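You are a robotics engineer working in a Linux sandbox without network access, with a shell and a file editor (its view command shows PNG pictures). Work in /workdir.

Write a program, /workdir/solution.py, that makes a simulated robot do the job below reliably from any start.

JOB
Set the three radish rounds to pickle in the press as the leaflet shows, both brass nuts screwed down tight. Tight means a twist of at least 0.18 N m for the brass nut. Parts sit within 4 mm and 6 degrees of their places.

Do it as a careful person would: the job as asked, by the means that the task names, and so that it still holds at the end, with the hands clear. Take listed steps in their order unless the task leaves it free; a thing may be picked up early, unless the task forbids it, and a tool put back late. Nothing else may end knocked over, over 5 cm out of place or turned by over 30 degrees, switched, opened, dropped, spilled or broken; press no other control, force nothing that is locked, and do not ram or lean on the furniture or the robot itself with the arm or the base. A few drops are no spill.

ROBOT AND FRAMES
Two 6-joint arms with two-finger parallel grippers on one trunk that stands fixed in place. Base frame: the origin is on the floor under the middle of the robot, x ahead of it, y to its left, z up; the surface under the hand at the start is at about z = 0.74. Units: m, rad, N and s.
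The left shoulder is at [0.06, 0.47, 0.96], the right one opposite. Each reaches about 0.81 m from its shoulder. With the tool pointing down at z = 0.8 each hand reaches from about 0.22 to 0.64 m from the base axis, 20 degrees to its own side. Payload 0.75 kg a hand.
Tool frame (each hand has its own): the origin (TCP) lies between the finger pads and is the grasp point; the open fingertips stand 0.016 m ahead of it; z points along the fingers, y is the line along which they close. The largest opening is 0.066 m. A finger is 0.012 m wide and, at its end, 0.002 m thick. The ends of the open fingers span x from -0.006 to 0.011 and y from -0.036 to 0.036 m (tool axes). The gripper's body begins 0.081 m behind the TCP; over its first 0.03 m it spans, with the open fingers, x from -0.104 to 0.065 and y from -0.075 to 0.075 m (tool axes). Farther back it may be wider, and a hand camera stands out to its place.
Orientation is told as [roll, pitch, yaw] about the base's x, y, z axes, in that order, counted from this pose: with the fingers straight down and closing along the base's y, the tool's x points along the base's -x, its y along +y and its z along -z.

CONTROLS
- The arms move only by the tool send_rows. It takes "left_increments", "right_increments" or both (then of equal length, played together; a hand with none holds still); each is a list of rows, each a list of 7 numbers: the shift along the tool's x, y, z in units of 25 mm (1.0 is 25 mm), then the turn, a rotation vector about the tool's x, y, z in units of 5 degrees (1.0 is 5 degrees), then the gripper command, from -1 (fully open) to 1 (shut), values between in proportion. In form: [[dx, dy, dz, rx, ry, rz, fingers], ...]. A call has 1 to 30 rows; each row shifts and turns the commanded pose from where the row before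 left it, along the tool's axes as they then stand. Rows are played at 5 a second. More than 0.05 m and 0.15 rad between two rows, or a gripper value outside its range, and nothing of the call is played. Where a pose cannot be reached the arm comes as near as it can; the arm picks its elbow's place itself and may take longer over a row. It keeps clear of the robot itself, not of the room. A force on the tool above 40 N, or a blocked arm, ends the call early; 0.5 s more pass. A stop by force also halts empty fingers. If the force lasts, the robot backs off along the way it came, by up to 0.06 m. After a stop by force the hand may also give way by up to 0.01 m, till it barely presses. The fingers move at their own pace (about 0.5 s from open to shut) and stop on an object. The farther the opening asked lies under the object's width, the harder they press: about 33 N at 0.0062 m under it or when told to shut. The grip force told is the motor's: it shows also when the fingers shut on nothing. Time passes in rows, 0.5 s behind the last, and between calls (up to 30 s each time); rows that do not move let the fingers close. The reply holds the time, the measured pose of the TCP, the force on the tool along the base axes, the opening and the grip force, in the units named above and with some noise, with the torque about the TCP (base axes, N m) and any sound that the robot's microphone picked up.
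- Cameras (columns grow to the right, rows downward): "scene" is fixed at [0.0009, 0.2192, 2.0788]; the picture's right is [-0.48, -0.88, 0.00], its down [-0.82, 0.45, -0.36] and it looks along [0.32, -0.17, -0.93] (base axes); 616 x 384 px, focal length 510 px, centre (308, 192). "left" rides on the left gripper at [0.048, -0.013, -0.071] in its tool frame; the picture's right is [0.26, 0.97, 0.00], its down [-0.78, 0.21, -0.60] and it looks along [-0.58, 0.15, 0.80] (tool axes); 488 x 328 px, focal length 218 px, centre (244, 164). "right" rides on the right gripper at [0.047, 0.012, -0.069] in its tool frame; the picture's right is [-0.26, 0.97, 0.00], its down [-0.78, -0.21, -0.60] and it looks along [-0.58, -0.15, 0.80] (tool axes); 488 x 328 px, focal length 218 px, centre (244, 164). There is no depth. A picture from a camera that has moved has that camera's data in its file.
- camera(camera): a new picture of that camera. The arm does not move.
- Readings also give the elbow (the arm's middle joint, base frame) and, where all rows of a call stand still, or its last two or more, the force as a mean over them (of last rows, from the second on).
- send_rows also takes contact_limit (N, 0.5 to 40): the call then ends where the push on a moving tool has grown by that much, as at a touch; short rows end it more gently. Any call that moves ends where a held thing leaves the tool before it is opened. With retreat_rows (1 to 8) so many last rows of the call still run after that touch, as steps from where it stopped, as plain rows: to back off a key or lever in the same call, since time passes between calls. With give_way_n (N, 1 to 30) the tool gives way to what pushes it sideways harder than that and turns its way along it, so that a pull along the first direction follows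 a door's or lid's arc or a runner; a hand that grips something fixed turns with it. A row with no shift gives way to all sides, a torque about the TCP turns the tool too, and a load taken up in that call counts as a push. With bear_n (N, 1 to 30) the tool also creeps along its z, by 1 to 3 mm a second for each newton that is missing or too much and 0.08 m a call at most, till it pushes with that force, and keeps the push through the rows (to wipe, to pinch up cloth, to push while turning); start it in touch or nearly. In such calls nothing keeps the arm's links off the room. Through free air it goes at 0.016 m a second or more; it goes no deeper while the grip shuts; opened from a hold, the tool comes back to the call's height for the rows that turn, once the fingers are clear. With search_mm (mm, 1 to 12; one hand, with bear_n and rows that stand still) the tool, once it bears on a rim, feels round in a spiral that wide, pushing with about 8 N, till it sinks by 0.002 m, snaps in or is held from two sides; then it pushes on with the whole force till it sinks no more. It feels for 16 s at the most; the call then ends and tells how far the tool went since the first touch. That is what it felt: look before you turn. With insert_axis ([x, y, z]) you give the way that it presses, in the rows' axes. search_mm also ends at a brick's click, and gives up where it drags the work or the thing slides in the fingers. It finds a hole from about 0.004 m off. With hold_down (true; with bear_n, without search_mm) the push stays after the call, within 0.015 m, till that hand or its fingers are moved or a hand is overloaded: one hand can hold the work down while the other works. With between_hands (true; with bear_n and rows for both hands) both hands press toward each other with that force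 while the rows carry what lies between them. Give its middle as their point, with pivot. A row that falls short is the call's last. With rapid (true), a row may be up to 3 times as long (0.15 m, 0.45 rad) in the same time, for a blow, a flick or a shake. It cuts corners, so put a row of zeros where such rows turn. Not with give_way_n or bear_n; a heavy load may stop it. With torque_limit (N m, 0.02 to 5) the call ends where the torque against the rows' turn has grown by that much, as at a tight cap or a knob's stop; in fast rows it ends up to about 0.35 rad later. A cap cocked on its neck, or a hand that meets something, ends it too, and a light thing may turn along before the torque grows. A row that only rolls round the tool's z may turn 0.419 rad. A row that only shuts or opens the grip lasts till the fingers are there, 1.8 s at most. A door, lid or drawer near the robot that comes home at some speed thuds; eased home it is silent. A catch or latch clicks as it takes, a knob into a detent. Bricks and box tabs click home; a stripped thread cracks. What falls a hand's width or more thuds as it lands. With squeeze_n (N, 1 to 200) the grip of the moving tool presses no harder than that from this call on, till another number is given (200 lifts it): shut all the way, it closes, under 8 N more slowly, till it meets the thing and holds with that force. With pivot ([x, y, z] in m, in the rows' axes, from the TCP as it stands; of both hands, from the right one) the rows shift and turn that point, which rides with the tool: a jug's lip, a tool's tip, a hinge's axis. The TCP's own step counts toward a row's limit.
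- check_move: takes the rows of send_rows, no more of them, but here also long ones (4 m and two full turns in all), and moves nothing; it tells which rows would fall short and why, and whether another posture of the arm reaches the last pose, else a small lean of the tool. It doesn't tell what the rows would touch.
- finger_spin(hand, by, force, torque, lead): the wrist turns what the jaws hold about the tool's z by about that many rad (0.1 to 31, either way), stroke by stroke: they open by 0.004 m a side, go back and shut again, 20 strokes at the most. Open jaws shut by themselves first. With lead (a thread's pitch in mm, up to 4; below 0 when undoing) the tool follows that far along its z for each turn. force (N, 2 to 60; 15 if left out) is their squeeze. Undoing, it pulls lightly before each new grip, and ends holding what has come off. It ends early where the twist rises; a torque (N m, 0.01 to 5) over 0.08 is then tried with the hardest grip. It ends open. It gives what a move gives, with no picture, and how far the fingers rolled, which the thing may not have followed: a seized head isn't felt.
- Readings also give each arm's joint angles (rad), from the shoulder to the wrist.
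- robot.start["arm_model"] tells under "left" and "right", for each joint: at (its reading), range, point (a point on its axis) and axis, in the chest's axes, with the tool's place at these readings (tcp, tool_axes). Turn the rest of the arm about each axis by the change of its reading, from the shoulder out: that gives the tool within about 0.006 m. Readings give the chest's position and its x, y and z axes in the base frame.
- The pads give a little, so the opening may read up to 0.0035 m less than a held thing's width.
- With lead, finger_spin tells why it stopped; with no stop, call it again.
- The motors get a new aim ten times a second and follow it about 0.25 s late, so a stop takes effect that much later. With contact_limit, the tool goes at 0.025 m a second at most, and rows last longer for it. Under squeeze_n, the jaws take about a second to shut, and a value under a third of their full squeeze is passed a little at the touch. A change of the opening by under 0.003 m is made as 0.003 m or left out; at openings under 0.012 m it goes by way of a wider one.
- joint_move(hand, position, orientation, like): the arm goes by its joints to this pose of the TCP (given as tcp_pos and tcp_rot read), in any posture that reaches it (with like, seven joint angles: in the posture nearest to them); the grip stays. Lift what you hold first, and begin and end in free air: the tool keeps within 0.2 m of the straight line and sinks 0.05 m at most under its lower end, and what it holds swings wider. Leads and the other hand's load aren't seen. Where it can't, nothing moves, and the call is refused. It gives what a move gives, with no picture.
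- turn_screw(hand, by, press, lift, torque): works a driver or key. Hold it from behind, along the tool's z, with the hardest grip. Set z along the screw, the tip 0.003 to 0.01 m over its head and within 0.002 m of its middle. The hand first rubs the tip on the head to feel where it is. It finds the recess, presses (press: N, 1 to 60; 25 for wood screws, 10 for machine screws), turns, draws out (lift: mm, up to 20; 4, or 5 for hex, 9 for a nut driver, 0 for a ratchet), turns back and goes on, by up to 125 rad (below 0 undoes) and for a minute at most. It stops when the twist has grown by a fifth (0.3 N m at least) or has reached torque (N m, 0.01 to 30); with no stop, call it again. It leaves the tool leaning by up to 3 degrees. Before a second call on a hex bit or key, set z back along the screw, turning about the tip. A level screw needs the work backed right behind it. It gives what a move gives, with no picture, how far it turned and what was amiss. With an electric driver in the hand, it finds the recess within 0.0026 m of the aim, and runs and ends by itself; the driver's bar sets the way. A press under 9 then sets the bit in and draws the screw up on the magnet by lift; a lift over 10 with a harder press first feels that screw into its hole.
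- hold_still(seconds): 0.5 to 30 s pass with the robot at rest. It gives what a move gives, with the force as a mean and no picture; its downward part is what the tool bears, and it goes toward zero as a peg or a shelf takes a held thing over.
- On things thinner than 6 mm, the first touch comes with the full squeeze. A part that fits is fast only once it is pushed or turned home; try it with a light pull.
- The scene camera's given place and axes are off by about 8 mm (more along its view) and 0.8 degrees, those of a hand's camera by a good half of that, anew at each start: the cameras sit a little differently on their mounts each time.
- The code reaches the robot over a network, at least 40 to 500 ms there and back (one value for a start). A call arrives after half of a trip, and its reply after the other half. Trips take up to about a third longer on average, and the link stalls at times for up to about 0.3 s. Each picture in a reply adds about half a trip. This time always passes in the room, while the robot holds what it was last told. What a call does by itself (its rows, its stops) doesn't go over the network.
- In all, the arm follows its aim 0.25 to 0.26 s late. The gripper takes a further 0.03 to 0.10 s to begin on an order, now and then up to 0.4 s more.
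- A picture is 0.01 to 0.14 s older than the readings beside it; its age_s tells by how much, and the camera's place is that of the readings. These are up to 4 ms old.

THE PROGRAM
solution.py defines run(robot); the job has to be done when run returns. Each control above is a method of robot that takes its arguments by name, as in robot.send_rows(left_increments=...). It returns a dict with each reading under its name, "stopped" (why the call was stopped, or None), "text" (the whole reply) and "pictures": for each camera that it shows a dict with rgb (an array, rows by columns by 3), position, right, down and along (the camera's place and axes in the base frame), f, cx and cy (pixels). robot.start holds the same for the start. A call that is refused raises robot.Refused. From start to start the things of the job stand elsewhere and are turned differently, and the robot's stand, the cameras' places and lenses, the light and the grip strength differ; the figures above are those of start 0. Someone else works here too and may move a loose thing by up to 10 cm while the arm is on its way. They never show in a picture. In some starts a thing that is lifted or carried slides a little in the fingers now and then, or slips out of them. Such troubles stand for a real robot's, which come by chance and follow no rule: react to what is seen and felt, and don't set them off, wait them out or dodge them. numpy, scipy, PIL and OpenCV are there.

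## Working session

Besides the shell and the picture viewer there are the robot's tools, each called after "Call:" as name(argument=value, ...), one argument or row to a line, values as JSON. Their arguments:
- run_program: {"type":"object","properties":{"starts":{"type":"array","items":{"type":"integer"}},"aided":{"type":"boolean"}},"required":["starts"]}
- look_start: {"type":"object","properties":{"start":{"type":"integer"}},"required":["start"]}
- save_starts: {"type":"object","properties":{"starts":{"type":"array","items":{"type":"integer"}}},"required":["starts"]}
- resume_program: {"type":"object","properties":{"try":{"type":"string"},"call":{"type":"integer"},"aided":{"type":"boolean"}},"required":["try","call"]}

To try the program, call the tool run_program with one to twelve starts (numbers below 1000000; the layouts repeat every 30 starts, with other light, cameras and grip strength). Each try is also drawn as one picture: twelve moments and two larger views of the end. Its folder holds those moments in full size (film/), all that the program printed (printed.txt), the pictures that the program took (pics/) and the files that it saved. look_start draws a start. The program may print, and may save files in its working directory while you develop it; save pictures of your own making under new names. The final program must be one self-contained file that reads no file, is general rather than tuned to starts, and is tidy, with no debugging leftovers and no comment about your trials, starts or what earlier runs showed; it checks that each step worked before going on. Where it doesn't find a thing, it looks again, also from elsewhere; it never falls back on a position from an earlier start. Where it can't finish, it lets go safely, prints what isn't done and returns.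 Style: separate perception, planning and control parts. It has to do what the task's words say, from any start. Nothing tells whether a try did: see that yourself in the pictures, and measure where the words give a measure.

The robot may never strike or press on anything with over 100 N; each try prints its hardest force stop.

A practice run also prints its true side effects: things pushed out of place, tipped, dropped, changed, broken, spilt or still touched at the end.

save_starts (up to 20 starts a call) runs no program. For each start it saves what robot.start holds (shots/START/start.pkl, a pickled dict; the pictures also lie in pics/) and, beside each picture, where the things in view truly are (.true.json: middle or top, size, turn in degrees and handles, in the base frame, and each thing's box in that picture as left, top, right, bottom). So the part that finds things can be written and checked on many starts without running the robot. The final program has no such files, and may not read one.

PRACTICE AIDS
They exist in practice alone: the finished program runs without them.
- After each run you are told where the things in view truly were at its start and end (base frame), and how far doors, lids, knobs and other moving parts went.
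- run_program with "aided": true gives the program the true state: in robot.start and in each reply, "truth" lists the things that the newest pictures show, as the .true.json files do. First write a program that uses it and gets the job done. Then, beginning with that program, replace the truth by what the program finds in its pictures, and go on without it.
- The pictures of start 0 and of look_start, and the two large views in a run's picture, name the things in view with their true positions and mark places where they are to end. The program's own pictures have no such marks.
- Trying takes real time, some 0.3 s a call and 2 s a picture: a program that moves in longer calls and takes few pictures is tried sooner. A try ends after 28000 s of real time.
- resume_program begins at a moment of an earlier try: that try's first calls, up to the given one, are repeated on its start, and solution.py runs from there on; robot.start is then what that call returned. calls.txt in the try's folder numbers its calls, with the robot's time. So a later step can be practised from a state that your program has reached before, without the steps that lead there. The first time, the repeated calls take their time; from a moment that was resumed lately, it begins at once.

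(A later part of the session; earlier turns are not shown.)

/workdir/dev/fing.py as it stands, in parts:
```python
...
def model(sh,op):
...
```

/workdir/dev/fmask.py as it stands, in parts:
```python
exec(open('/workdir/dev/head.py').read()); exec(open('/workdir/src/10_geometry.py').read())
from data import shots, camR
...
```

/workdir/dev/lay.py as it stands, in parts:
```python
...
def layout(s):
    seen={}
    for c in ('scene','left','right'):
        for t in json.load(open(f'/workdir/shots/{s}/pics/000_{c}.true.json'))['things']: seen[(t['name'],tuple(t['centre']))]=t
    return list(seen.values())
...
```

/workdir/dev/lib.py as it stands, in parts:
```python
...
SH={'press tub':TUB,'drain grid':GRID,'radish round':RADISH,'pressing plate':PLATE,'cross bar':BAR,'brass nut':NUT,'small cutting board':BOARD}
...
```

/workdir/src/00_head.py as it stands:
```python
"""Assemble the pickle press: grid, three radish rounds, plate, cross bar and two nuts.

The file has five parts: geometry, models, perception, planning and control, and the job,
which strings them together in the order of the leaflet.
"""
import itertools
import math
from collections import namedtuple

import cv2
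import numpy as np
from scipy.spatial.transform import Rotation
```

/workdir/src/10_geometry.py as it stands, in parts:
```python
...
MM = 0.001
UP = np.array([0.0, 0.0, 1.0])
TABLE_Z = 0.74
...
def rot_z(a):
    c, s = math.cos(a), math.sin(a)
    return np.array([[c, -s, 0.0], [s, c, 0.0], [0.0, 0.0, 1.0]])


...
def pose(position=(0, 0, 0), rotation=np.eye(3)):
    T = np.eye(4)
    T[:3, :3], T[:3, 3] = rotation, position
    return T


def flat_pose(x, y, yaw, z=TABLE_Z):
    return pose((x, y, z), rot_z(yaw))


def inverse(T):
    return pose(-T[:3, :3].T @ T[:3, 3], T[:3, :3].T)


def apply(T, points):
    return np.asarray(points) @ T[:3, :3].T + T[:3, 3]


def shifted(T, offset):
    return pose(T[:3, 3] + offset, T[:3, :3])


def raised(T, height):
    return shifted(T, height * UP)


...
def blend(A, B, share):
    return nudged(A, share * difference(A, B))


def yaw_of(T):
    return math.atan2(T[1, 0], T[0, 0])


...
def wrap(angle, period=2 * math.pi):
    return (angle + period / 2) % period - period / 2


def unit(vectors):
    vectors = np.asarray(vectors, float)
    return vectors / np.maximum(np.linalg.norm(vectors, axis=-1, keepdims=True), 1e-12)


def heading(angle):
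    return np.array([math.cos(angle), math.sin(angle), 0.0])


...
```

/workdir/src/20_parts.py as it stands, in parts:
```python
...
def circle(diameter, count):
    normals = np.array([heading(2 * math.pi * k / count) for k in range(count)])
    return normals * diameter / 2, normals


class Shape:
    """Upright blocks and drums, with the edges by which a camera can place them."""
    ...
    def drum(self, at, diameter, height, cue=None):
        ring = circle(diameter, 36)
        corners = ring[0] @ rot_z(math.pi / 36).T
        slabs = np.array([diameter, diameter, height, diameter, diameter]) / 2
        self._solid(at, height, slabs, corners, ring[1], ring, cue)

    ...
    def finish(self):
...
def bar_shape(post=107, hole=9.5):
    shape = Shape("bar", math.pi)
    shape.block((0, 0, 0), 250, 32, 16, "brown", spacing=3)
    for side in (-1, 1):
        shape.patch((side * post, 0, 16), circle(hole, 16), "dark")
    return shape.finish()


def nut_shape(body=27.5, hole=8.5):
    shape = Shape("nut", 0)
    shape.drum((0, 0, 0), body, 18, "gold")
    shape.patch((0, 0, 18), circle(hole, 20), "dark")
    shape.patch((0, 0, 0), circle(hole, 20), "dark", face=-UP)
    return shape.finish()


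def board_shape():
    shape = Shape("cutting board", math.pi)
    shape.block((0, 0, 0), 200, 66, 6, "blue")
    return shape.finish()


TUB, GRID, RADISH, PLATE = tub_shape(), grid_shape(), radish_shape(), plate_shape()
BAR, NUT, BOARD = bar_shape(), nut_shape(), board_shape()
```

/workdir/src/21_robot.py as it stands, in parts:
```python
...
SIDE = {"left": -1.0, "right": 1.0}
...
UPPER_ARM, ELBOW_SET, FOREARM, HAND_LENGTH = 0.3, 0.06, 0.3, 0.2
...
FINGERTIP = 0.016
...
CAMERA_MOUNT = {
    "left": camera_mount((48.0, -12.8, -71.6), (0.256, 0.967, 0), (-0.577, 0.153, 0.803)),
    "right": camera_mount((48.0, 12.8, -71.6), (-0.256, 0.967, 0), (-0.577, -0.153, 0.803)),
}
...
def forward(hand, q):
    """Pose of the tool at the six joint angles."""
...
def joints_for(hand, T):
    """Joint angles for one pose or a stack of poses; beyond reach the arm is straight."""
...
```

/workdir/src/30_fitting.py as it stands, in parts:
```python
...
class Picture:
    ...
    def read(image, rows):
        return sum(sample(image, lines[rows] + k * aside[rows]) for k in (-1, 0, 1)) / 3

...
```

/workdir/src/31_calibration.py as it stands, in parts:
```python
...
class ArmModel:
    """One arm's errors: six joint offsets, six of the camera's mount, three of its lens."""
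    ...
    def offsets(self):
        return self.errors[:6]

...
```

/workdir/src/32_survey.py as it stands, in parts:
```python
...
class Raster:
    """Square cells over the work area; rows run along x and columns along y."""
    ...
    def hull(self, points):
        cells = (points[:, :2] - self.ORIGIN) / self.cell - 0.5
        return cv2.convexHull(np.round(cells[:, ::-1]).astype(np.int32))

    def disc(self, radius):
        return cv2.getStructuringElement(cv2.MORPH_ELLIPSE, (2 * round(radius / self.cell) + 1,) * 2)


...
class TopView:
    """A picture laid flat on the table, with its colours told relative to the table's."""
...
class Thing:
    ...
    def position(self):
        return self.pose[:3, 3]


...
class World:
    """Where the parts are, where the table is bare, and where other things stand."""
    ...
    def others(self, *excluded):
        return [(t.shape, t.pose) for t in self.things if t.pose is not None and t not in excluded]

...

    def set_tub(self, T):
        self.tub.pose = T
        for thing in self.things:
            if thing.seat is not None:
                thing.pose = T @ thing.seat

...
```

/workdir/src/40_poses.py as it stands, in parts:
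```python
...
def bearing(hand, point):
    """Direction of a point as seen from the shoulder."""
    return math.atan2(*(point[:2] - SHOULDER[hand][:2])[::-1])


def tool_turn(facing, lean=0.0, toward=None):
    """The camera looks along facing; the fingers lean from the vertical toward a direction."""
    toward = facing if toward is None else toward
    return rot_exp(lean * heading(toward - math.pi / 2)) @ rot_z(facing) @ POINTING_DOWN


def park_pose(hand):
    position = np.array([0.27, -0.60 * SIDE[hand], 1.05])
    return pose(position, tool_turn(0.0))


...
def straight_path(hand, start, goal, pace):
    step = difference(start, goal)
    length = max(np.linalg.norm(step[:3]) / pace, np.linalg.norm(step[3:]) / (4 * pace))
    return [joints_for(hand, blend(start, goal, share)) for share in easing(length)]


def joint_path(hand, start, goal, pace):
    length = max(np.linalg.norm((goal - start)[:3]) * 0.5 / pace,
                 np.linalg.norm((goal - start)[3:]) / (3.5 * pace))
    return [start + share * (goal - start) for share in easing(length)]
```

View /workdir/tmp/a.png

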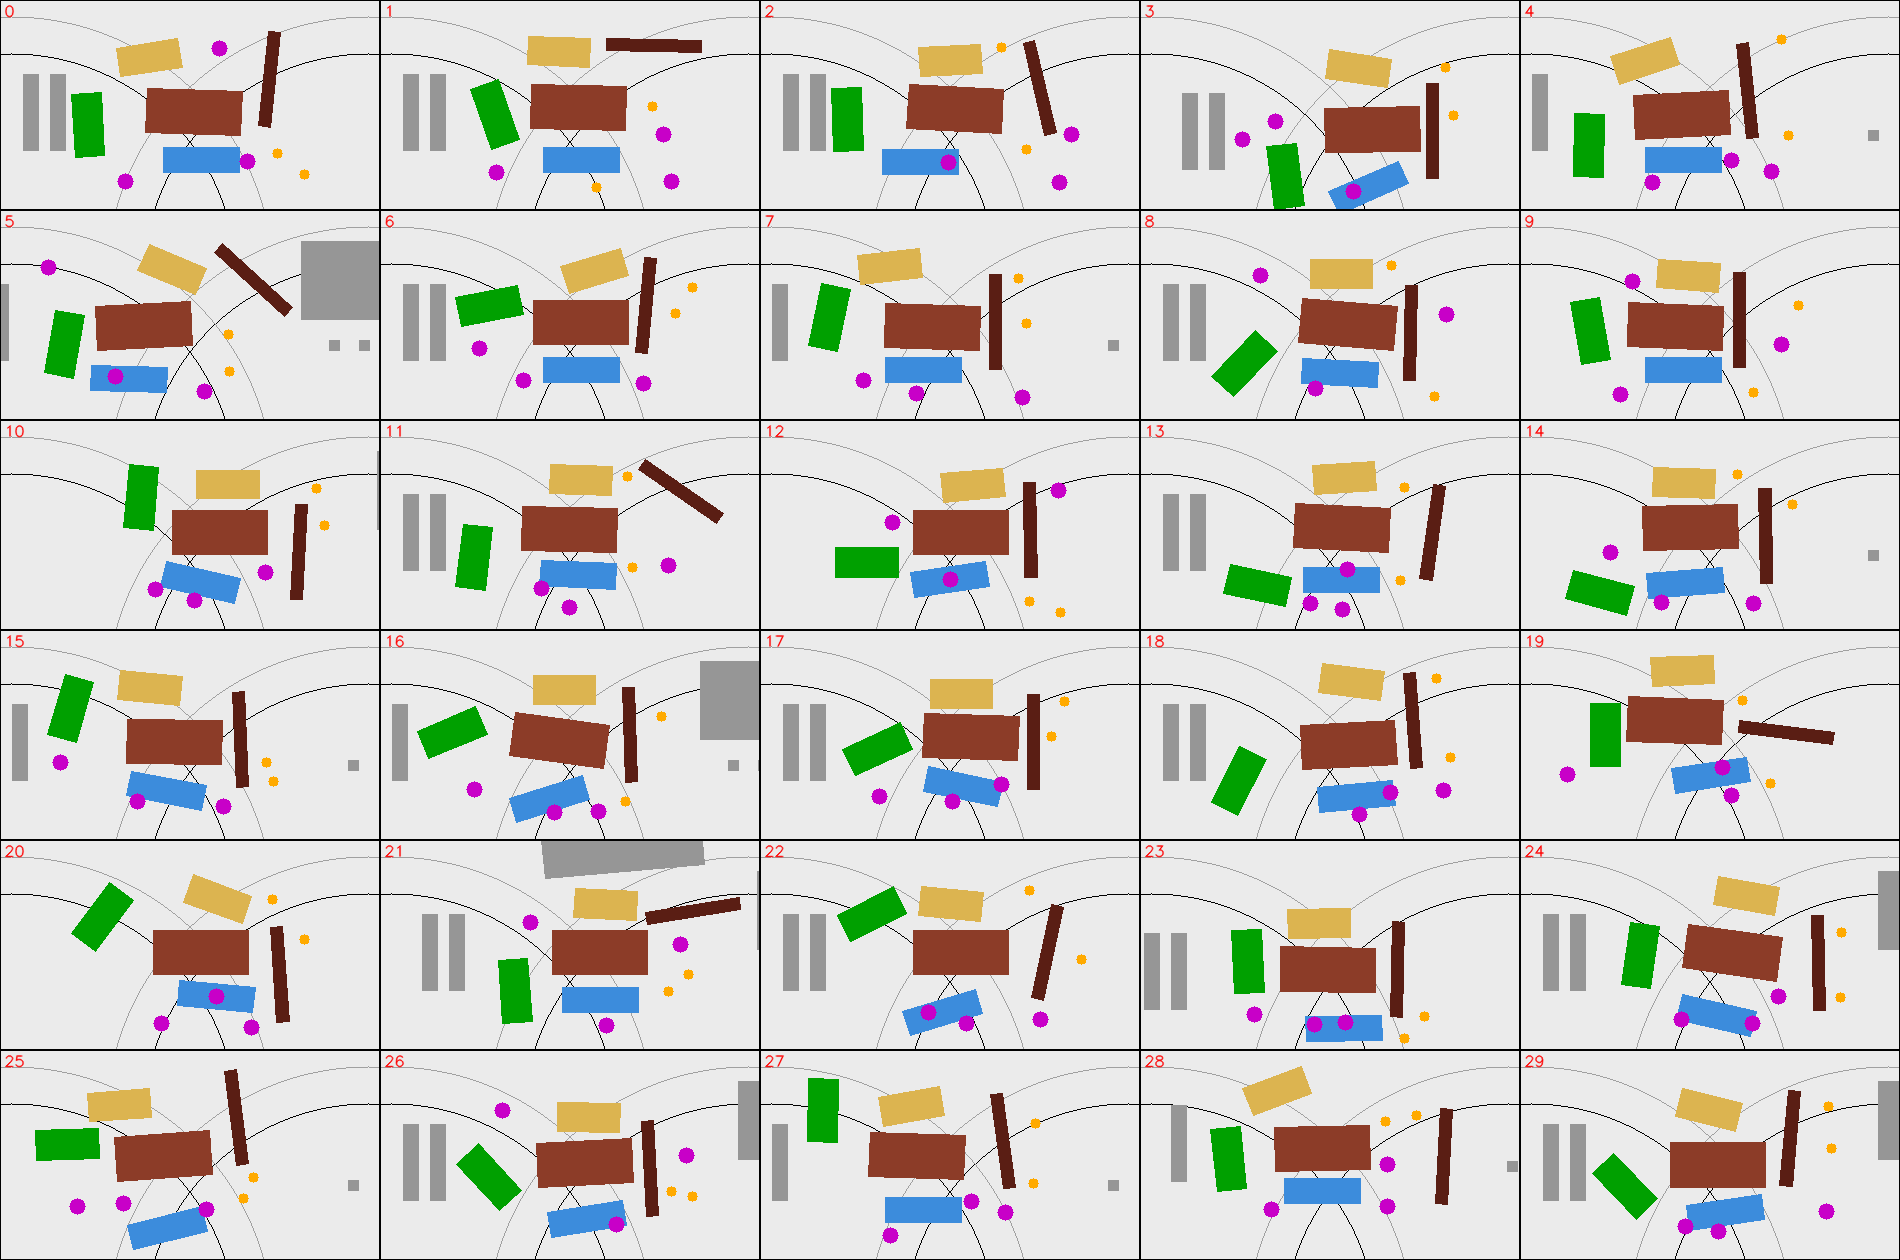

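```bash
cd /workdir && python - <<'E'
import pickle,glob,numpy as np
np.set_printoptions(suppress=True,precision=2,linewidth=200)
s=pickle.load(open('shots/0/start.pkl','rb'))
print([j['range'] for j in s['arm_model']['left']['joints']] if 'joints' in s['arm_model']['left'] else s['arm_model']['left'])
for f in sorted(glob.glob('runs/01[04]*/log.pkl')):
    d=pickle.load(open(f,'rb'))
    for h,e in d['cal'].items(): print(f,h,np.degrees(e[:6]))
for f in glob.glob('tmp/cal[0-9]*.pkl'):
    d=pickle.load(open(f,'rb')); print(f,type(d), d if not hasattr(d,'keys') else list(d.keys()))
E
cat runs/014_start5/dev.txt; cat dev/t6.py | head -60
```

```text
{'at': [0.90076, 0.26965, 0.0, 1.34844, 0.0, 1.54758, 0.8971], 'range': [[-3.05433, 3.05433], [-1.81514, 1.22173], [0.0, 0.0], [0.03491, 3.10669], [-3.05433, 3.05433], [-1.8326, 2.19911], [-3.05433, 3.05433]], 'point': [[0.06, 0.47, -0.048], [0.06, 0.47, 0.0], [0.06, 0.47, 0.0], [0.1453, 0.3624, 0.2733], [0.2693, 0.2058, 0.2639], [0.3314, 0.1275, 0.2591], [0.3298, 0.1295, 0.1544]], 'axis': [[0.0, 0.0, -1.0], [0.7838, 0.621, 0.0], [0.0, 0.0, 0.0], [0.7838, 0.621, 0.0], [-0.6203, 0.7829, 0.0472], [0.7838, 0.621, -0.0001], [0.015, -0.0188, 0.9997]], 'slides': [False, False, False, False, False, False, False], 'tcp': [0.3284, 0.1313, 0.0595], 'tool_axes': [[-0.9999, 0.0027, 0.0142], [0.003, 0.9998, 0.0188], [-0.0142, 0.0188, -0.9997]]}
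runs/010_start0/log.pkl left [-1.37  0.9  -1.38  2.36 -0.58  2.42]
runs/010_start0/log.pkl right [-0.73  0.6  -0.57  1.89 -1.9  -2.54]
runs/010_start21/log.pkl left [ 0.25  0.04  0.1  -2.27  0.26  2.84]
runs/010_start21/log.pkl right [ 1.67  0.95 -0.29 -4.19 -2.35 -6.06]
runs/014_start21/log.pkl left [ 0.29 -0.1   0.09 -2.22  0.5   2.63]
runs/014_start21/log.pkl right [ 1.94  0.85 -0.19 -4.3  -2.32 -5.7 ]
runs/014_start5/log.pkl left [-0.11  0.39  0.35 -1.2   2.49  0.16]
runs/014_start5/log.pkl right [ 0.48  0.89 -0.66 -0.69  1.45  2.96]
tmp/cal7.pkl <class 'tuple'> ({'left': array([-0.03, -0.01,  0.01,  0.1 , -0.01,  0.07, -0.  ,  0.  ,  0.  , -0.  ,  0.  ,  0.  , -0.  ,  0.28, -0.41]), 'right': array([-0.03,  0.  , -0.01,  0.03,  0.05, -0.03, -0.  ,  0.  ,  0.  , -0.  , -0.  , -0.  , -0.01, -0.13, -0.08])}, array([[-0.05,  1.  , -0.  ,  0.48],
       [-1.  , -0.05,  0.  ,  0.04],
       [ 0.  ,  0.  ,  1.  ,  0.74],
       [ 0.  ,  0.  ,  0.  ,  1.  ]]))
tmp/cal11.pkl <class 'tuple'> ({'left': array([-0.02, -0.01,  0.03,  0.02, -0.  , -0.05, -0.  ,  0.  , -0.  ,  0.01, -0.02, -0.01, -0.01,  0.81,  0.28]), 'right': array([-0.01,  0.01, -0.  ,  0.03, -0.02, -0.02, -0.  ,  0.  ,  0.01, -0.  , -0.01,  0.  , -0.01, -0.73,  0.87])}, array([[-0.02,  1.  , -0.  ,  0.51],
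       [-1.  , -0.02,  0.  ,  0.01],
       [ 0.  ,  0.  ,  1.  ,  0.74],
       [ 0.  ,  0.  ,  0.  ,  1.  ]]))
tmp/cal0.pkl <class 'tuple'> ({'left': array([-0.01, -0.01,  0.01,  0.02, -0.  ,  0.03,  0.  ,  0.  ,  0.  ,  0.01, -0.01, -0.01, -0.  ,  0.81, -0.85]), 'right': array([-0.  , -0.02,  0.04,  0.03, -0.05, -0.02, -0.  , -0.  , -0.01, -0.  , -0.  , -0.  , -0.01,  1.06,  0.38])}, array([[-0.05,  1.  ,  0.  ,  0.5 ],
       [-1.  , -0.05, -0.  , -0.01],
       [-0.  , -0.  ,  1.  ,  0.74],
       [ 0.  ,  0.  ,  0.  ,  1.  ]]))
fingers True
left 0 True [  8.2  -8.3 -16.7] [ -3.3   4.   -0.5  32.3  -4.  -39.1] 11.3
left 1 True [11.9 -9.5  9.6] [-19.    2.5 -19.1  42.2 -20.2 -42.8] 20.1
left 2 True [ 4.  -2.9 -6.5] [-12.3   8.  -34.5  20.3  10.5 -16.7] 25.4
left 3 True [ 3.5 -0.6  6.7] [ -9.2 -22.3  -8.8  12.4   0.4 -14.8] 31.8
[[ 16.9  19.6   8.3  24.1  18.1  18.5  23.2  27.7   6.1   0.9]
 [-37.9 -48.2 -30.2 -56.  -51.3 -51.7 -57.  -51.5 -17.4  -1.7]
 [-14.1   4.7   6.4   3.6   1.5   1.3   1.6  -5.4  -2.3  -0.8]]
[[ 3.7  1.9  1.1  1.   1.3  0.3  0.3  0.8  0.5  0.5]
 [-2.6 -4.5 -6.6  9.9 -2.2 -1.2  1.1 -1.   0.1  1.1]
 [ 9.9  0.3  0.   1.5  0.9 -5.3 -1.6 -2.2 -0.8 -1.1]]
fingers True
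right 0 True [  8.5 -15.4 -33.8] [  4.8   4.  -19.4  38.3  -2.6 -37.9] 66.9
right 1 True [ 7.8 -3.4 -1.5] [  3.6  -4.5 -19.3  32.7  -4.1 -22.6] 74.2
right 2 True [ 4.7 -0.  -1.9] [ -6.7  -3.8 -25.   15.2   2.7  -7.1] 79.3
right 3 True [ 2.1 -2.6 -4.6] [ -6.6 -36.9   2.3  14.2  -9.6 -13.5] 85.8
[[ 14.   14.5  22.   19.1  19.4  20.4  18.2  20.    5.9   1.1]
 [-28.5 -52.9 -43.3 -48.6 -54.1 -42.  -54.7 -49.4 -14.6   0.2]
 [ 12.2  -7.   -3.6 -11.1  -1.7   6.5   0.7  -3.9  -3.5   3.6]]
[[ 3.8  1.1  0.6  0.8  1.   2.1  0.5  1.   1.   1.6]
 [-2.   3.3 -2.1  1.8  3.3  3.6 -8.9  6.6 -5.7 -0.5]
 [ 0.8  0.4  0.6  0.5  0.4  2.4  0.4 -1.2 -0.2 -1.2]]
left [-0.1  0.4  0.3 -1.2  2.5  0.2] [-1.   1.1  2.1] [-0.1  0.  -0.3] -0.92 [ 1.2 -0.4]
right [ 0.5  0.9 -0.7 -0.7  1.5  3. ] [-3.3  1.8 -2.1] [-0.2 -0.4 -0.4] -1.44 [ 0.1 -0.7]
tub [-3.2 -6.7 -0.7 -1.5 -0.4 12.9]
exec(open('t4.py').read().split("W=np.array([1,1,1,.15")[0])
for h in ('right','left'):
  D=[o for o in O if o['h']==h and o['sd'][:3].max()<0.0008 and np.linalg.norm(o['p']-o['pic']['position'])<0.03]
  for o in D:
      q=q6(o['rep'],h); p0,R0_=fk(h,q); o['qq']=q; o['pc']=R0_.T@(o['pic']['position']-p0); o['Rc']=R0_.T@camR(o['pic'])
      A,P,R=frames(h,q); tip=P[5]+R[:,2]*0.08; o['tau']=np.array([A[j]@np.cross(tip-P[j],[0,0,-1.]) for j in range(6)])
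      o['dir']=np.clip((o['hist'][-1]-o['hist'][-2])/0.01,-1,1)
      w=np.r_[o['rep'][h+'_ft_force'],o['rep'][h+'_moment']]; t=np.array(o['rep'][h+'_tcp_pos']); o['mt']=np.r_[np.cross(A,t-P).T,A.T].T@w
  for terms in (['k'],['k','sag'],['k','lash'],['k','gain'],['k','sin'],['k','mt'],['k','sag','lash','sin','mt'],[]):
    def pix(o,x,d):
        dq=x[:6].copy(); q=o['qq']
        if 'sag' in terms: dq+=x[20:26]*o['tau']*[1,1,1,10,10,10]
        if 'lash' in terms: dq+=x[26:32]*o['dir']
        if 'gain' in terms: dq+=x[32:38]*q
        if 'sin' in terms: dq+=x[32:38]*np.sin(q)+x[38:44]*np.cos(q)
        if 'mt' in terms: dq+=x[44:50]*o['mt']
        p,R=fk(h,q+dq); p=p+d[:3]; R=Rot.from_rotvec(d[3:]).as_matrix()@R
        p=p+R@(o['pc']+x[6:9]); R=R@Rot.from_rotvec(x[9:12]).as_matrix()@o['Rc']
        P=(o['P']-pt)@rz(x[15]).T+pt+x[12:15]; k=x[16:20]*('k' in terms)
        c=(P-p)@R; u=c[:,:2]/c[:,2:]
        u=u*(1+k[0]+k[3]*(u**2).sum(1)[:,None])*218+[243.5+k[1]*100,163.5+k[2]*100]
        return ((u-o['q'])*o['n']).sum(1)/0.4
    N=50; sig=np.r_[[.06]*6,[.005]*3,[.01]*3,[.0005]*3,.005,[.02]*4,[.03]*30]; ds=np.r_[[.0007]*3,[.004]*3]
    x=np.zeros(N); d=np.zeros((len(D),6))
    for it in range(7):
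        H=np.diag(1/sig**2); g=x/sig**2; keep=[]
        for o,dd in zip(D,d):
            r=pix(o,x,dd); w=1/(1+(r/(1 if it>2 else 100))**2)
            Jx=np.array([(pix(o,x+1e-6*e,dd)-r)/1e-6 for e in np.eye(N)]).T; Jd=np.array([(pix(o,x,dd+1e-6*e)-r)/1e-6 for e in np.eye(6)]).T
            B=np.linalg.inv(Jd.T@(Jd*w[:,None])+np.diag(1/ds**2)); C=Jx.T@(Jd*w[:,None]); gd=Jd.T@(w*r)+dd/ds**2
            H+=Jx.T@(Jx*w[:,None])-C@B@C.T; g+=Jx.T@(w*r)-C@B@gd; keep.append((B,C,gd))
        st=-np.linalg.solve(H,g); x+=st
        for j,(B,C,gd) in enumerate(keep): d[j]-=B@(gd+C.T@st)
    print(h,terms,'tcp res mm',np.median(abs(d[:,:3]),0)*1480,'deg',np.degrees(np.median(abs(d[:,3:]),0)*1.48),'k',x[16:20]*100)
    if len(terms)!=2: print('   off',np.degrees(x[:6]),'mount',x[6:9]*1e3,np.degrees(x[9:12]))
    if len(terms)==5: print('   ',np.degrees(x[20:]).reshape(-1,6).round(2).tolist())
```

```bash
cd /workdir && python - <<'E'
import re
p='src/10_geometry.py'; s=open(p).read()
s=s.replace('''def shifted(T, offset):
    return pose(T[:3, 3] + offset, T[:3, :3])
''','''def shifted(T, offset):
    moved = np.array(T)
    moved[..., :3, 3] += offset
    return moved
''')
s=s.replace('''def inverse(T):''','''def turn_pose(yaw):
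    return pose(rotation=rot_z(yaw))


def inverse(T):''')
s=s.rstrip('\n')+'\n'
open(p,'w').write(s)
E
cat > src/41_room.py <<'E'


# ======================================================================================
# Planning: the room that a hand needs
# ======================================================================================

def box_points(low, high, spacing):
    """Points on the faces of a box."""
    axes = [np.linspace(a, b, 2 + int((b - a) / spacing)) for a, b in zip(low, high)]
    points = np.array(list(itertools.product(*axes)))
    return points[((points == low) | (points == high)).any(1)]


def hand_points(hand, opening):
    """Points on a hand, in its tool frame; all but the fingers are taken a little too large."""
    points = []
    for behind_tip in (0, 5, 10, 16, 22, 29, 36, 44, 53, 62, 72):
        flare = max(behind_tip - 44, 0) * 0.4
        for x in np.linspace(-4 - 0.172 * behind_tip - flare, 9 + 0.243 * behind_tip + flare / 4, 4):
            for y in opening / MM / 2 + np.array([0, 2.2 + 0.3 * behind_tip]):
                points += [(x, y, 16 - behind_tip), (x, -y, 16 - behind_tip)]
    camera_y = CAMERA_MOUNT[hand][1, 3] / MM
    rail = box_points((-32, -79, -100), (32, 79, -66), 13)
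    camera = box_points((34, camera_y - 16, -100), (66, camera_y + 16, -54), 13)
    housing = box_points((-119, -29, -139), (-32, 29, -80), 15)
    wrist = [circle(84, 14)[0] - depth * UP for depth in range(115, 220, 20)]
    return np.vstack([points, rail, camera, housing, *wrist]) * MM


def underside_points(shape):
    half = shape.size / 2
    if not shape.symmetry:
        return np.vstack([circle(shape.size[0], 16)[0], circle(half[0], 6)[0]])
    return box_points((-half[0], -half[1], 0), (half[0], half[1], 0), 0.009)


class Terrain:
    """The heights of all that stands on the table, but for some excluded things."""

    RASTER = Raster(0.001)
    MARGINS = (0.0, 0.002, 0.004, 0.007, 0.012)

    def __init__(self, world, *excluded):
        solids = [apply(T, corners) for shape, T in world.others(*excluded)
                  for corners in shape.footprints]
        heights = np.full(self.RASTER.shape, TABLE_Z, np.float32)
        for corners in sorted(solids, key=lambda corners: corners[:, 2].max()):
            cv2.fillConvexPoly(heights, self.RASTER.hull(corners), corners[:, 2].max())
        self.heights = np.maximum(heights, self.RASTER.resampled(world.clutter))
        self.bare = self.RASTER.resampled(world.bare) > 0
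        self.layers = [cv2.dilate(self.heights, self.RASTER.disc(m)) for m in self.MARGINS]

    def room(self, tools, points):
        """For each tool pose, the widest margin that its points keep; below 0 if they collide."""
        placed = points @ tools[:, :3, :3].transpose(0, 2, 1) + tools[:, None, :3, 3]
        cells = self.RASTER.cells(placed)
        cleared = sum((placed[..., 2] > layer[cells]).all(1) for layer in self.layers)
        return np.r_[-1.0, self.MARGINS][cleared]

    def gaps(self, level, shape, poses):
        """How far each point of a thing's underside lies inside the free surface at this level."""
        free = (self.bare & (np.abs(self.heights - level) < 0.003)).astype(np.uint8)
        distances = cv2.distanceTransform(free, cv2.DIST_L2, 3) * self.RASTER.cell
        placed = underside_points(shape) @ poses[:, :3, :3].transpose(0, 2, 1) + poses[:, None, :3, 3]
        return distances[self.RASTER.cells(placed)]


def route(model, terrain, points, start, goal, pace):
    """Joint angles that lead from start to goal, up and over whatever lies between."""
    for level in np.arange(min(start[2, 3], goal[2, 3]), 1.1, 0.015):
        ends = [T if T[2, 3] >= level else within_reach(model, raised(T, level - T[2, 3]))
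                for T in (start, goal)]
        first, last = joints_for(model.hand, np.array(ends))
        tools = np.array([forward(model.hand, q) for q in np.linspace(first, last, 40)])
        if terrain.room(raised(tools, -0.018), points).min() >= Terrain.MARGINS[-1]:
            break
    path = joint_path(first, last, pace)
    if ends[0] is not start:
        path = straight_path(model.hand, start, ends[0], 0.6 * pace) + path
    if ends[1] is not goal:
        path += straight_path(model.hand, ends[1], goal, 0.6 * pace)
    return path
E
cat > src/42_grips.py <<'E'


# ======================================================================================
# Planning: how each part can be held, and where it belongs
# ======================================================================================

PINCH = np.array([2.5, 0.0, 8.0]) * MM  # the point of the tool that is put on a grip's spot
LEANS = (-30, -25, -20, -15, -8, 0, 8, 15, 20, 25, 30, 35, 40, 45)


class Grips:
    """Tool poses along a thing's own axes. The fingers always close level."""

    def __init__(self, shape, spots, facings, width, squeeze):
        styles = list(itertools.product(spots, np.radians(facings), np.radians(LEANS)))
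        turns = [tool_turn(facing, lean) for _, facing, lean in styles]
        self.poses = np.array([pose(np.array(spot) * MM - R @ PINCH, R)
                               for (spot, _, _), R in zip(styles, turns)])
        self.spots = np.array([spot for spot, _, _ in styles]) * MM
        self.leans = np.array([lean for _, _, lean in styles])
        self.costs = 0.6 * self.leans ** 2 + 8 * np.linalg.norm(self.spots[:, :2], axis=1)
        self.turns = np.array([turn_pose(yaw) for yaw in
                               np.arange(0, 6.28, shape.symmetry or math.pi / 12)])
        self.width, self.squeeze = width * MM, squeeze


GRIPS = {
    GRID: Grips(GRID, [(27.5, y, 16) for y in (-20, -10, 0, 10, 20)], (-90, 90), 3, 20),
    RADISH: Grips(RADISH, [(0, 0, 15)], (0,), 46, 12),
    PLATE: Grips(PLATE, [(x, 0, 25) for x in (-22, -11, 0, 11, 22)], (0,), 22, 30),
    BAR: Grips(BAR, [(x, 0, 11) for x in (-72, -35, 0, 35, 72)], (0,), 32, 40),
    NUT: Grips(NUT, [(0, 0, 12)], (0,), 28, 20),
}

# A seat lies along the tub's axes; a part enters it from so high, and styles tells which grips do.
Seat = namedtuple("Seat", "name shape pose entry styles")


def seat(name, shape, x, z, entry, styles=True):
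    return Seat(name, shape, pose(np.array([x, 0, z]) * MM), (entry - z) * MM, styles)


GRID_SEAT = seat("the grid in the tub", GRID, 0, 17, 66)
RADISH_SEATS = [seat(f"a radish round in bay {k + 2}", RADISH, 55 * k, 22, 66) for k in (0, -1, 1)]
PLATE_SEAT = seat("the plate on the rounds", PLATE, 0, 44, 66)
BAR_SEAT = seat("the bar on the posts", BAR, 0, 85, 119,
                (GRIPS[BAR].leans == 0) & (GRIPS[BAR].spots[:, 0] < -0.05))
NUT_SEATS = [seat(f"nut {k + 1} screwed tight", NUT, 107 * side, 101, 119, GRIPS[NUT].leans == 0)
             for k, side in enumerate((-1, 1))]
E
python - <<'E'
p='/workdir/src/40_poses.py'; s=open(p).read()
s=s.replace('''def park_pose(hand):''','''def reach_slack(model, T):
    """How far the arm is from its limits at one pose or a stack of poses (rad)."""
    q1, q2, q3, q4, q5, q6 = np.moveaxis(joints_for(model.hand, T) - model.offsets, -1, 0)
    return np.min([1.16 - q2, (q3 - 0.56) / 2, 2.6 - q3, 2.0 - np.abs(q1), 1.9 - np.abs(q4),
                   q5 - 0.35, 2.12 - q5, 2.85 - np.abs(q6)], axis=0)


def within_reach(model, T):
    """T, drawn back toward the shoulder as far as the elbow needs."""
    while (joints_for(model.hand, T) - model.offsets)[2] < 0.62:
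        T = shifted(T, -0.003 * heading(bearing(model.hand, T[:3, 3] - HAND_LENGTH * T[:3, 2])))
    return T


def park_pose(hand):''')
s=s.replace('def joint_path(hand, start, goal, pace):','def joint_path(start, goal, pace):')
open(p,'w').write(s)
p='/workdir/src/32_survey.py'; s=open(p).read()
s=s.replace('''    def disc(self, radius):''','''    def resampled(self, image):
        return cv2.resize(image.astype(np.float32), self.shape[::-1], interpolation=cv2.INTER_NEAREST)

    def disc(self, radius):''')
open(p,'w').write(s)
E
```

```text
(no output)
```

```bash
cd /workdir && python - <<'E'
p='src/20_parts.py'; s=open(p).read()
s=s.replace('''def board_shape():''','''def post_shape():
    shape = Shape("post", 0)
    shape.drum((0, 0, 14), 18, 71, "light")
    return shape.finish()


def board_shape():''')
s=s.replace("BAR, NUT, BOARD = bar_shape(), nut_shape(), board_shape()","BAR, NUT, POST, BOARD = bar_shape(), nut_shape(), post_shape(), board_shape()\nPOST_PLACES = [pose((side * 107 * MM, 0, 0)) for side in (-1, 1)]")
open(p,'w').write(s)
p='src/42_grips.py'; s=open(p).read()
s=s.replace('''    NUT: Grips(NUT, [(0, 0, 12)], (0,), 28, 20),
''','''    NUT: Grips(NUT, [(0, 0, 12)], (0,), 28, 20),
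    POST: Grips(POST, [(0, 0, 50), (0, 0, 77)], (0,), 18, 40),
''')
open(p,'w').write(s)
p='src/41_room.py'; s=open(p).read()
s=s.replace("def hand_points(","@functools.lru_cache(maxsize=None)\ndef hand_points(")
s=s.replace('''    def gaps(self, level, shape, poses):
        """How far each point of a thing's underside lies inside the free surface at this level."""
        free = (self.bare & (np.abs(self.heights - level) < 0.003)).astype(np.uint8)
        distances = cv2.distanceTransform(free, cv2.DIST_L2, 3) * self.RASTER.cell
        placed = underside_points(shape) @ poses[:, :3, :3].transpose(0, 2, 1) + poses[:, None, :3, 3]
        return distances[self.RASTER.cells(placed)]
''','''    def crowding(self, shape, poses, margin):
        """For each pose of a thing, how much of it lacks this margin of free, level ground."""
        free = (self.bare & (np.abs(self.heights - poses[0, 2, 3]) < 0.003)).astype(np.uint8)
        gaps = cv2.distanceTransform(free, cv2.DIST_L2, 3) * self.RASTER.cell
        cells = self.RASTER.cells(apply_all(poses, underside_points(shape)))
        return np.maximum(1 - gaps[cells] / margin, 0).sum(1)
''')
s=s.replace("placed = points @ tools[:, :3, :3].transpose(0, 2, 1) + tools[:, None, :3, 3]","placed = apply_all(tools, points)")
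open(p,'w').write(s)
p='src/10_geometry.py'; s=open(p).read()
s=s.replace('''def shifted(T, offset):
    moved = np.array(T)
    moved[..., :3, 3] += offset
    return moved
''','''def apply_all(poses, points):
    return points @ poses[:, :3, :3].transpose(0, 2, 1) + poses[:, None, :3, 3]


def shifted(T, offset):
    """One pose or a stack of poses, moved by one offset or a stack of offsets."""
    change = np.zeros((*np.shape(offset)[:-1], 4, 4))
    change[..., :3, 3] = offset
    return T + change
''')
open(p,'w').write(s)
p='src/00_head.py'; s=open(p).read()
s=s.replace("import itertools","import functools\nimport itertools")
open(p,'w').write(s)
E
cat > src/43_planner.py <<'E'


# ======================================================================================
# Planning: the next move that brings a part nearer to its seat
# ======================================================================================

# The hand takes the thing at thing.pose @ turn @ grip and lets it go at target @ grip.
Carry = namedtuple("Carry", "merit thing hand grip turn opening target seat")
Option = namedtuple("Option", "merit turn")
Slide = namedtuple("Slide", "thing hand press shift")
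Drag = namedtuple("Drag", "hand post grip shift")


def flood(passable, source):
    """Steps from the source cell to each cell of a raster; infinite where there is no way."""
    steps = np.full(passable.shape, np.inf)
    steps[source] = 0
    for count in range(1, sum(passable.shape)):
        kernel = cv2.getStructuringElement(cv2.MORPH_CROSS if count % 2 else cv2.MORPH_RECT, (3, 3))
        front = cv2.dilate(np.isfinite(steps).astype(np.uint8), kernel) > 0
        steps[front & passable & np.isinf(steps)] = count
    return steps


def upright(T):
    return flat_pose(*T[:2, 3], yaw_of(T), T[2, 3])


class Planner:
    """Chooses hands, grips and stopovers by the reach and the room that they leave."""

    def __init__(self, world, models):
        self.world, self.models = world, models
        self.random = np.random.default_rng(0)

    def _merits(self, hand, terrain, shape, T, opening, rise=0.05):
        """Merit of each grip (rows) at each turn that leaves the thing the same (columns)."""
        grips, model = GRIPS[shape], self.models[hand]
        tools = (T @ grips.turns)[None] @ grips.poses[:, None]
        slack = np.minimum(reach_slack(model, tools), reach_slack(model, raised(tools, rise)))
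        room = np.full(slack.shape, -1.0)
        room[slack > 0] = terrain.room(tools[slack > 0], hand_points(hand, opening))
        merits = np.minimum(slack / 0.08, 1) + 0.1 * slack + 14 * np.sqrt(np.abs(room))
        return np.where(room < 0, -np.inf, merits - grips.costs[:, None] / 2)

    def _options(self, terrain, shape, T, opening, rise=0.05, styles=True):
        """For each hand and grip: its merit at the best of those turns, and that turn."""
        merits = np.array([self._merits(hand, terrain, shape, T, opening, rise) for hand in SIDE])
        return Option(np.where(styles, merits.max(2), -np.inf), merits.argmax(2))

    def _seat_options(self, terrain, seat):
        return self._options(terrain, seat.shape, self.world.tub.pose @ seat.pose,
                             GRIPS[seat.shape].width, seat.entry + 0.005, seat.styles)

    def _pick_options(self, terrain, thing):
        """Open wide where there is room, else narrowly."""
        found = []
        for gap, cost in ((0.016, 0.0), (0.007, 0.6)):
            opening = GRIPS[thing.shape].width + gap
            option = self._options(terrain, thing.shape, upright(thing.pose), opening)
            found.append((Option(option.merit - cost, option.turn), opening))
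        return found

    @staticmethod
    def _pairing(first, second):
        """Merits of holding on from one pose to the other; the worse end counts the more."""
        return np.minimum(first.merit, second.merit) + (first.merit + second.merit) / 2

    def _carry(self, thing, picks, place, target, seat=None):
        grips, carries = GRIPS[thing.shape], []
        for pick, opening in picks:
            merits = self._pairing(pick, place)
            best = np.unravel_index(merits.argmax(), merits.shape)
            carries.append(Carry(merits[best], thing, list(SIDE)[best[0]], grips.poses[best[1]],
                                 grips.turns[pick.turn[best]], opening,
                                 target @ grips.turns[place.turn[best]], seat))
        return self._best(carries)

    @staticmethod
    def _best(carries):
        return max((c for c in carries if c and c.merit > -np.inf), key=lambda c: c.merit, default=None)

    def direct(self, thing, seat):
        terrain = Terrain(self.world, thing)
        return self._carry(thing, self._pick_options(terrain, thing), self._seat_options(terrain, seat),
                           self.world.tub.pose @ seat.pose, seat)

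    def _free_spots(self, terrain, thing):
        """Poses on the table or the board at which the thing would lie well clear of all else."""
        places = list(itertools.product(np.arange(0.24, 0.64, 0.015), np.arange(-0.4, 0.41, 0.015)))
        yaws = np.arange(0, thing.shape.symmetry or 0.1, math.pi / 8)
        spots = []
        for level, margin in ((TABLE_Z, 0.016), (TABLE_Z + BOARD.size[2], 0.008)):
            poses = np.array([flat_pose(x, y, yaw, level) for x, y in places for yaw in yaws])
            spots += list(poses[terrain.crowding(thing.shape, poses, margin) == 0])
        return [spots[k] for k in self.random.permutation(len(spots))[:300]]

    def stopover(self, thing, seat=None, keep_off=None):
        """A carry to a free spot: one from which the seat is reached, or one off the given points."""
        terrain, shape = Terrain(self.world, thing), thing.shape
        if keep_off is not None:
            terrain.reserve(keep_off)
        picks = self._pick_options(terrain, thing)
        if not any(np.isfinite(pick.merit).any() for pick, _ in picks):
            return None
        onward, carries = seat and self._seat_options(terrain, seat), []
        for spot in self._free_spots(terrain, thing):
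            place = self._options(terrain, shape, spot, picks[0][1])
            carry = self._carry(thing, picks, place, spot)
            if carry:
                then = self._pairing(place, onward) if seat else 2 * place.merit
                way = np.linalg.norm(spot[:3, 3] - thing.position)
                carries.append(carry._replace(merit=(carry.merit + then.max()) / 2 - way))
        return self._best(carries)

    def _presses(self, thing):
        """Hands and tool poses that put shut fingertips on top of the thing."""
        shape = thing.shape
        reach = shape.size[0] / 2 - 0.02
        for hand, x in itertools.product(SIDE, (0, -reach, reach) if shape.symmetry else (0,)):
            top = (shape.centres + shape.slabs[:, :3])[np.abs(x - shape.centres[:, 0]) < shape.slabs[:, 0]]
            point = apply(thing.pose, [x, 0, top[:, 2].max()])
            for lean in np.radians([0, 15, 30, 40, 50]):
                R = tool_turn(bearing(hand, point), lean)
                yield hand, pose(point - R @ [0.009 if lean else 0.0025, 0, FINGERTIP], R)

    def _can_slide(self, terrain, hand, press, shift):
        tools = shifted(press, np.linspace(0, 1, 12)[:, None] * shift)
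        commands = np.array([raised(press, 0.04), *raised(tools, -0.012),
                             shifted(tools[-1], 0.02 * unit(shift))])
        return (reach_slack(self.models[hand], commands).min() > 0
                and terrain.room(raised(tools, 0.002), hand_points(hand, 0.0)).min() >= 0.004)

    def slide(self, thing, seat):
        """A straight slide toward the nearest place from which the thing can be carried home."""
        terrain, shape, half = Terrain(self.world, thing), thing.shape, 26
        shifts = np.dstack([*(np.indices((2 * half + 1,) * 2) - half), np.zeros((2 * half + 1,) * 2)]) / 100
        poses = shifted(flat_pose(*thing.position[:2], yaw_of(thing.pose)), shifts)
        crowding = terrain.crowding(shape, poses.reshape(-1, 4, 4), 0.008).reshape(poses.shape[:2])
        passable = crowding <= crowding[half, half] + 0.5
        way, onward = flood(passable, (half, half)), self._seat_options(terrain, seat)
        merits = np.full(way.shape, -np.inf)
        for cell in zip(*np.nonzero(np.isfinite(way) & (crowding == 0))):
            if cell[0] % 2 == 0 and cell[1] % 2 == 0:
                pick = self._options(terrain, shape, poses[cell], GRIPS[shape].width + 0.016)
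                merits[cell] = self._pairing(pick, onward).max() - 0.04 * way[cell]
        if np.isinf(merits.max()):
            return None
        rest = flood(passable, np.unravel_index(merits.argmax(), merits.shape))
        with_thing = Terrain(self.world)
        presses = [(hand, press) for hand, press in self._presses(thing)
                   if with_thing.room(raised(press, 0.002)[None], hand_points(hand, 0.0))[0] >= 0.002
                   and reach_slack(self.models[hand], press) > 0]
        for index in np.argsort(rest + 0.3 * way, axis=None)[:np.sum(rest < rest[half, half] - 1)]:
            cell = np.unravel_index(index, rest.shape)
            line = np.round(np.linspace((half, half), cell, 2 * half)).astype(int)
            if rest[cell] < rest[half, half] - 1 and passable[line[:, 0], line[:, 1]].all():
                for hand, press in presses:
                    if self._can_slide(terrain, hand, press, shifts[cell]):
                        return Slide(thing, hand, press, shifts[cell])
        return None

    def unblock(self, thing):
        """A carry that takes a loose neighbour away from the thing."""
        outline = apply(thing.pose, thing.shape.corners)
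        around = np.vstack([outline + 0.07 * heading(k * math.pi / 4) for k in range(8)])
        for other in self.world.loose_within(around, thing):
            carry = self.stopover(other, keep_off=around)
            if carry:
                return carry
        return None

    def next_move(self, things, seat):
        """The best move toward putting one of these alike things on the seat."""
        return (self._best(self.direct(thing, seat) for thing in things)
                or self._best(self.stopover(thing, seat) for thing in things)
                or next(filter(None, (self.slide(thing, seat) for thing in things)), None)
                or next(filter(None, map(self.unblock, things)), None))

    def _post_slack(self, tubs):
        """For each pose of the tub, how well both posts can be reached straight down."""
        slacks = []
        for post in POST_PLACES:
            tools = shifted(pose(rotation=tool_turn(0.0)), (tubs @ post)[:, :3, 3] + 0.145 * UP)
            slacks.append(np.max([reach_slack(model, tools) for model in self.models.values()], 0))
        return np.min(slacks, 0)

    def tub_place(self):
        """Where the tub has to be drawn to, or None if both arms can work on it where it is."""
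        tub = upright(self.world.tub.pose)
        yaw = yaw_of(tub) - wrap(yaw_of(tub) - math.pi / 2, math.pi)
        places = np.array([flat_pose(x, y, yaw, tub[2, 3]) for x in np.arange(0.44, 0.53, 0.005)
                           for y in np.arange(-0.03, 0.031, 0.005)])
        terrain = Terrain(self.world, *(t for t in self.world.things if t is not self.world.board))
        lanes = np.array([blend(tub, T, share) for T in places for share in np.linspace(0, 1, 6)])
        crowding = terrain.crowding(TUB, lanes, 0.010).reshape(len(places), -1)
        slack = self._post_slack(places)
        merits = (np.minimum(slack, 0.08) - 0.25 * np.linalg.norm((places - tub)[:, :2, 3], axis=1)
                  - 0.01 * crowding[:, 1:].max(1))
        here = self._post_slack(tub[None])[0]
        if here > 0.03 or here > slack[merits.argmax()] - 0.015:
            return None
        return places[merits.argmax()]

    def tub_move(self, place):
        """The next move that clears the tub's lane or draws one of its posts along it."""
        tub = self.world.tub
        lane = np.vstack([apply(T, TUB.footprints[0]) for T in (tub.pose, place)])
        for thing in self.world.loose_within(lane, tub):
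            wide = np.vstack([lane + 0.02 * heading(k * math.pi / 4) for k in range(8)])
            carry = self.stopover(thing, keep_off=wide)
            if carry:
                return carry
        with_tub, without = Terrain(self.world), Terrain(self.world, tub)
        grips, drags = GRIPS[POST], []
        for post, hand in itertools.product(POST_PLACES, SIDE):
            start = upright(tub.pose) @ post
            shift = (place @ post - start)[:3, 3]
            merits = np.minimum(self._merits(hand, with_tub, POST, start, grips.width + 0.016),
                                self._merits(hand, without, POST, shifted(start, shift), grips.width))
            style, turn = np.unravel_index(merits.argmax(), merits.shape)
            pulling = shift @ unit(start[:3, 3] - tub.position)
            if merits.max() > -np.inf and np.linalg.norm(shift) > 0.005:
                drags.append((pulling + np.linalg.norm(shift) + 0.001 * merits.max(),
                              Drag(hand, post, grips.turns[turn] @ grips.poses[style], shift)))
        return max(drags, key=lambda drag: drag[0])[1] if drags else None
E
python - <<'E'
p='/workdir/src/41_room.py'; s=open(p).read()
s=s.replace('''    def room(self, tools, points):''','''    def reserve(self, points):
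        """Nothing is to be put down within the hull of these points."""
        self.bare = cv2.fillConvexPoly(self.bare.astype(np.uint8), self.RASTER.hull(points), 0) > 0

    def room(self, tools, points):''')
open(p,'w').write(s)
p='/workdir/src/32_survey.py'; s=open(p).read()
s=s.replace('''    def set_tub(self, T):''','''    def loose_within(self, points, *excluded):
        """The parts, not yet in place, that reach into the hull of these points; nearest first."""
        def outline(corners):
            return cv2.convexHull(np.float32(corners[:, :2] / MM))

        loose = [t for t in self.things[2:] if t.seat is None and t not in excluded and
                 cv2.intersectConvexConvex(outline(points), outline(apply(t.pose, t.shape.corners)))[0]]
        return sorted(loose, key=lambda t: np.linalg.norm(t.position - points.mean(0)))

    def set_tub(self, T):''')
open(p,'w').write(s)
E
cat > dev/p1.py <<'E'
exec(open('/workdir/dev/lib.py').read())
from lay import layout
def true_world(s):
    W=World(); R=TopView.RASTER; c=np.zeros(R.shape,np.uint8); pts=R.points(0)
    for t in layout(s):
        T=flat_pose(*t['centre'][:2],math.radians(t['yaw']),t['centre'][2]-t['size'][2]/2)
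        if t['name'] in SH:
            th=next((x for x in W.things if x.shape is SH[t['name']] and x.pose is None),None)
            if th: th.pose=T; T[2,3]=TABLE_Z+(0.006 if T[2,3]>.7445 else 0.003 if T[2,3]>.7415 else 0)
        else: cv2.fillConvexPoly(c,R.hull(apply(T,np.array([[1,1,0],[1,-1,0],[-1,1,0],[-1,-1,0]])*(np.array(t['size'])/2+.006))),1)
    c[(pts[...,0]>.715)&(np.abs(pts[...,1]+.02)<.19)]=1
    d=cv2.distanceTransform(c,cv2.DIST_L2,3)*R.cell
    W.clutter=c*(TABLE_Z+.06+np.where(pts[...,0]>.7,1.4,.3)*d); W.bare=(c==0)&(pts[...,0]>.25); return W
def lean_of(G): return round(math.degrees(math.asin(G[2,0]*-1)))
def play(s,seed=0,shake=False):
    W=true_world(s); rng=np.random.default_rng(seed+s); M={h:ArmModel(h) for h in SIDE}
    for m in M.values(): m.errors[:6]=rng.normal(size=6)*np.radians([1,.8,1,3,2,3])
    P=Planner(W,M); out=[]; t0=time.time(); W.tub.pose[2,3]=TABLE_Z
    def do(m):
        if isinstance(m,Carry):
            out.append(f"{m.thing.shape.name[:3]}{'' if m.seat else '>'}{m.hand[0].upper()}{lean_of(m.grip)}({m.merit:.1f})"); m.thing.pose=m.target
            if m.seat: m.thing.seat=inverse(W.tub.pose)@m.target
        elif isinstance(m,Slide): out.append(f"slide-{m.thing.shape.name[:3]}{m.hand[0].upper()}{lean_of(m.press)}{(m.shift[:2]*100).round().astype(int)}"); m.thing.pose=shifted(m.thing.pose,m.shift)
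        else:
            out.append(f"drag{m.hand[0].upper()}{lean_of(m.grip)}{(m.shift[:2]*1e3).round().astype(int)}"); a=(W.tub.pose@m.post)[:3,3]+m.shift; b=(W.tub.pose@inverse(m.post))[:3,3]; u=unit(a-b)*np.sign(m.post[0,3])
            W.set_tub(flat_pose(*(a-u*m.post[0,3])[:2],math.atan2(u[1],u[0])))
    for k in range(8):
        pl=P.tub_place()
        if pl is None: break
        m=P.tub_move(pl)
        if m is None: out.append('NO-TUB-MOVE'); break
        do(m)
    out.append(f'tub{(W.tub.position[:2]*1e3).round().astype(int)}')
    for st in [GRID_SEAT,*RADISH_SEATS,PLATE_SEAT,BAR_SEAT,*NUT_SEATS]:
        for k in range(7):
            ths=[t for t in W.things if t.shape is st.shape and t.seat is None]
            if shake and k==0:
                t=ths[0]; te=Terrain(W,t); c=shifted(flat_pose(*t.position[:2],yaw_of(t.pose)),np.c_[rng.uniform(-.07,.07,(200,2)),np.zeros(200)]); c=c[(te.crowding(t.shape,c,.005)==0)&(c[:,0,3]<.68)]
                if len(c): t.pose=c[0]
            m=P.next_move(ths,st)
            if m is None: out.append('FAIL:'+st.name); t=ths[0]; t.seat=st.pose; t.pose=W.tub.pose@st.pose; break
            do(m)
            if getattr(m,'seat',None): break
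        else: out.append('LOOP')
    print(s,*out,f'{time.time()-t0:.0f}s',flush=True)
if __name__=='__main__':
    for s in eval(sys.argv[1]): play(s,shake=len(sys.argv)>2)
E
python dev/p1.py "range(0,3)"
```

```text
0 dragL-8[-7  6] tub[495  -5] griL-20(3.4) radR20(3.0) radL-20(3.7) FAIL:a radish round in bay 3 slide-plaL30[-4  2] plaL-25(4.8) nut>R-8(5.1) FAIL:the bar on the posts nut>R-8(4.6) nutL0(4.5) nutR0(4.6) 11s
1 dragL-8[-17  17] tub[501  -5] griL30(2.4) radL25(2.4) rad>R-8(4.3) radL-25(3.6) radR-20(3.7) slide-plaL40[0 3] FAIL:the plate on the rounds FAIL:the bar on the posts nutL0(4.0) nutR0(4.6) 6s
2 dragL-8[-17   9] tub[498  -5] griL20(2.5) radR25(2.7) radL-20(3.7) radR-8(3.7) nut>R40(4.7) FAIL:the plate on the rounds nut>R8(5.0) nut>R-8(5.1) FAIL:the bar on the posts nut>R0(4.7) nutL0(4.5) nutR0(4.6) 16s
```

```bash
cd /workdir && sed -i 's/(GRIPS\[BAR\].leans == 0) & (GRIPS/(GRIPS[BAR].leans >= 0) \& (GRIPS/' src/42_grips.py && cat > tmp/x.py <<'E'
import sys; sys.path.insert(0,'/workdir/dev')
exec(open('/workdir/dev/p1.py').read().split("if __name__")[0])
for s,name in ((0,'rad'),(1,'plate'),(2,'plate')):
    W=true_world(s); M={h:ArmModel(h) for h in SIDE}; P=Planner(W,M)
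    t=max(W.radishes,key=lambda t:t.position[0]) if name=='rad' else W.plate
    print(t.position); te=Terrain(W); 
    for h,p in P._presses(t):
        print(h,p[:3,3].round(3).tolist(),round(math.degrees(math.acos(-p[2,2]))),(joints_for(h,p)[1:3]).round(2),reach_slack(M[h],np.array([p,raised(p,.04),raised(p,-.012)])).round(3).tolist(),te.room(raised(p,.002)[None],hand_points(h,0.))) if reach_slack(M[h],p)>-.17 else 0
E
python tmp/x.py
```

```text
[ 0.66 -0.08  0.74]
right [0.661, -0.08, 0.78] 40 [1.18 0.68] [-0.022, 0.049, -0.047] [0.01]
right [0.659, -0.082, 0.779] 50 [1.09 0.96] [-0.128, -0.067, -0.144] [0.01]
[0.66 0.03 0.74]
left [0.652, 0.033, 0.797] 50 [1.16 0.74] [-0.002, 0.072, -0.028] [0.]
left [0.656, 0.093, 0.768] 40 [1.14 0.8 ] [0.019, 0.096, -0.006] [0.]
right [0.65, -0.037, 0.767] 50 [1.2  0.76] [-0.047, 0.004, -0.074] [-1.]
[ 0.63 -0.    0.74]
left [0.629, 0.003, 0.797] 50 [1.16 0.74] [-0.004, 0.071, -0.029] [-1.]
left [0.631, 0.061, 0.768] 30 [1.3  0.42] [-0.135, -0.073, -0.163] [0.]
left [0.628, 0.063, 0.768] 40 [1.11 0.87] [0.054, 0.13, 0.028] [0.]
right [0.629, -0.005, 0.797] 50 [1.16 0.75] [0.004, 0.071, -0.022] [-1.]
right [0.634, -0.065, 0.768] 40 [1.13 0.83] [0.033, 0.11, 0.008] [-1.]
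```

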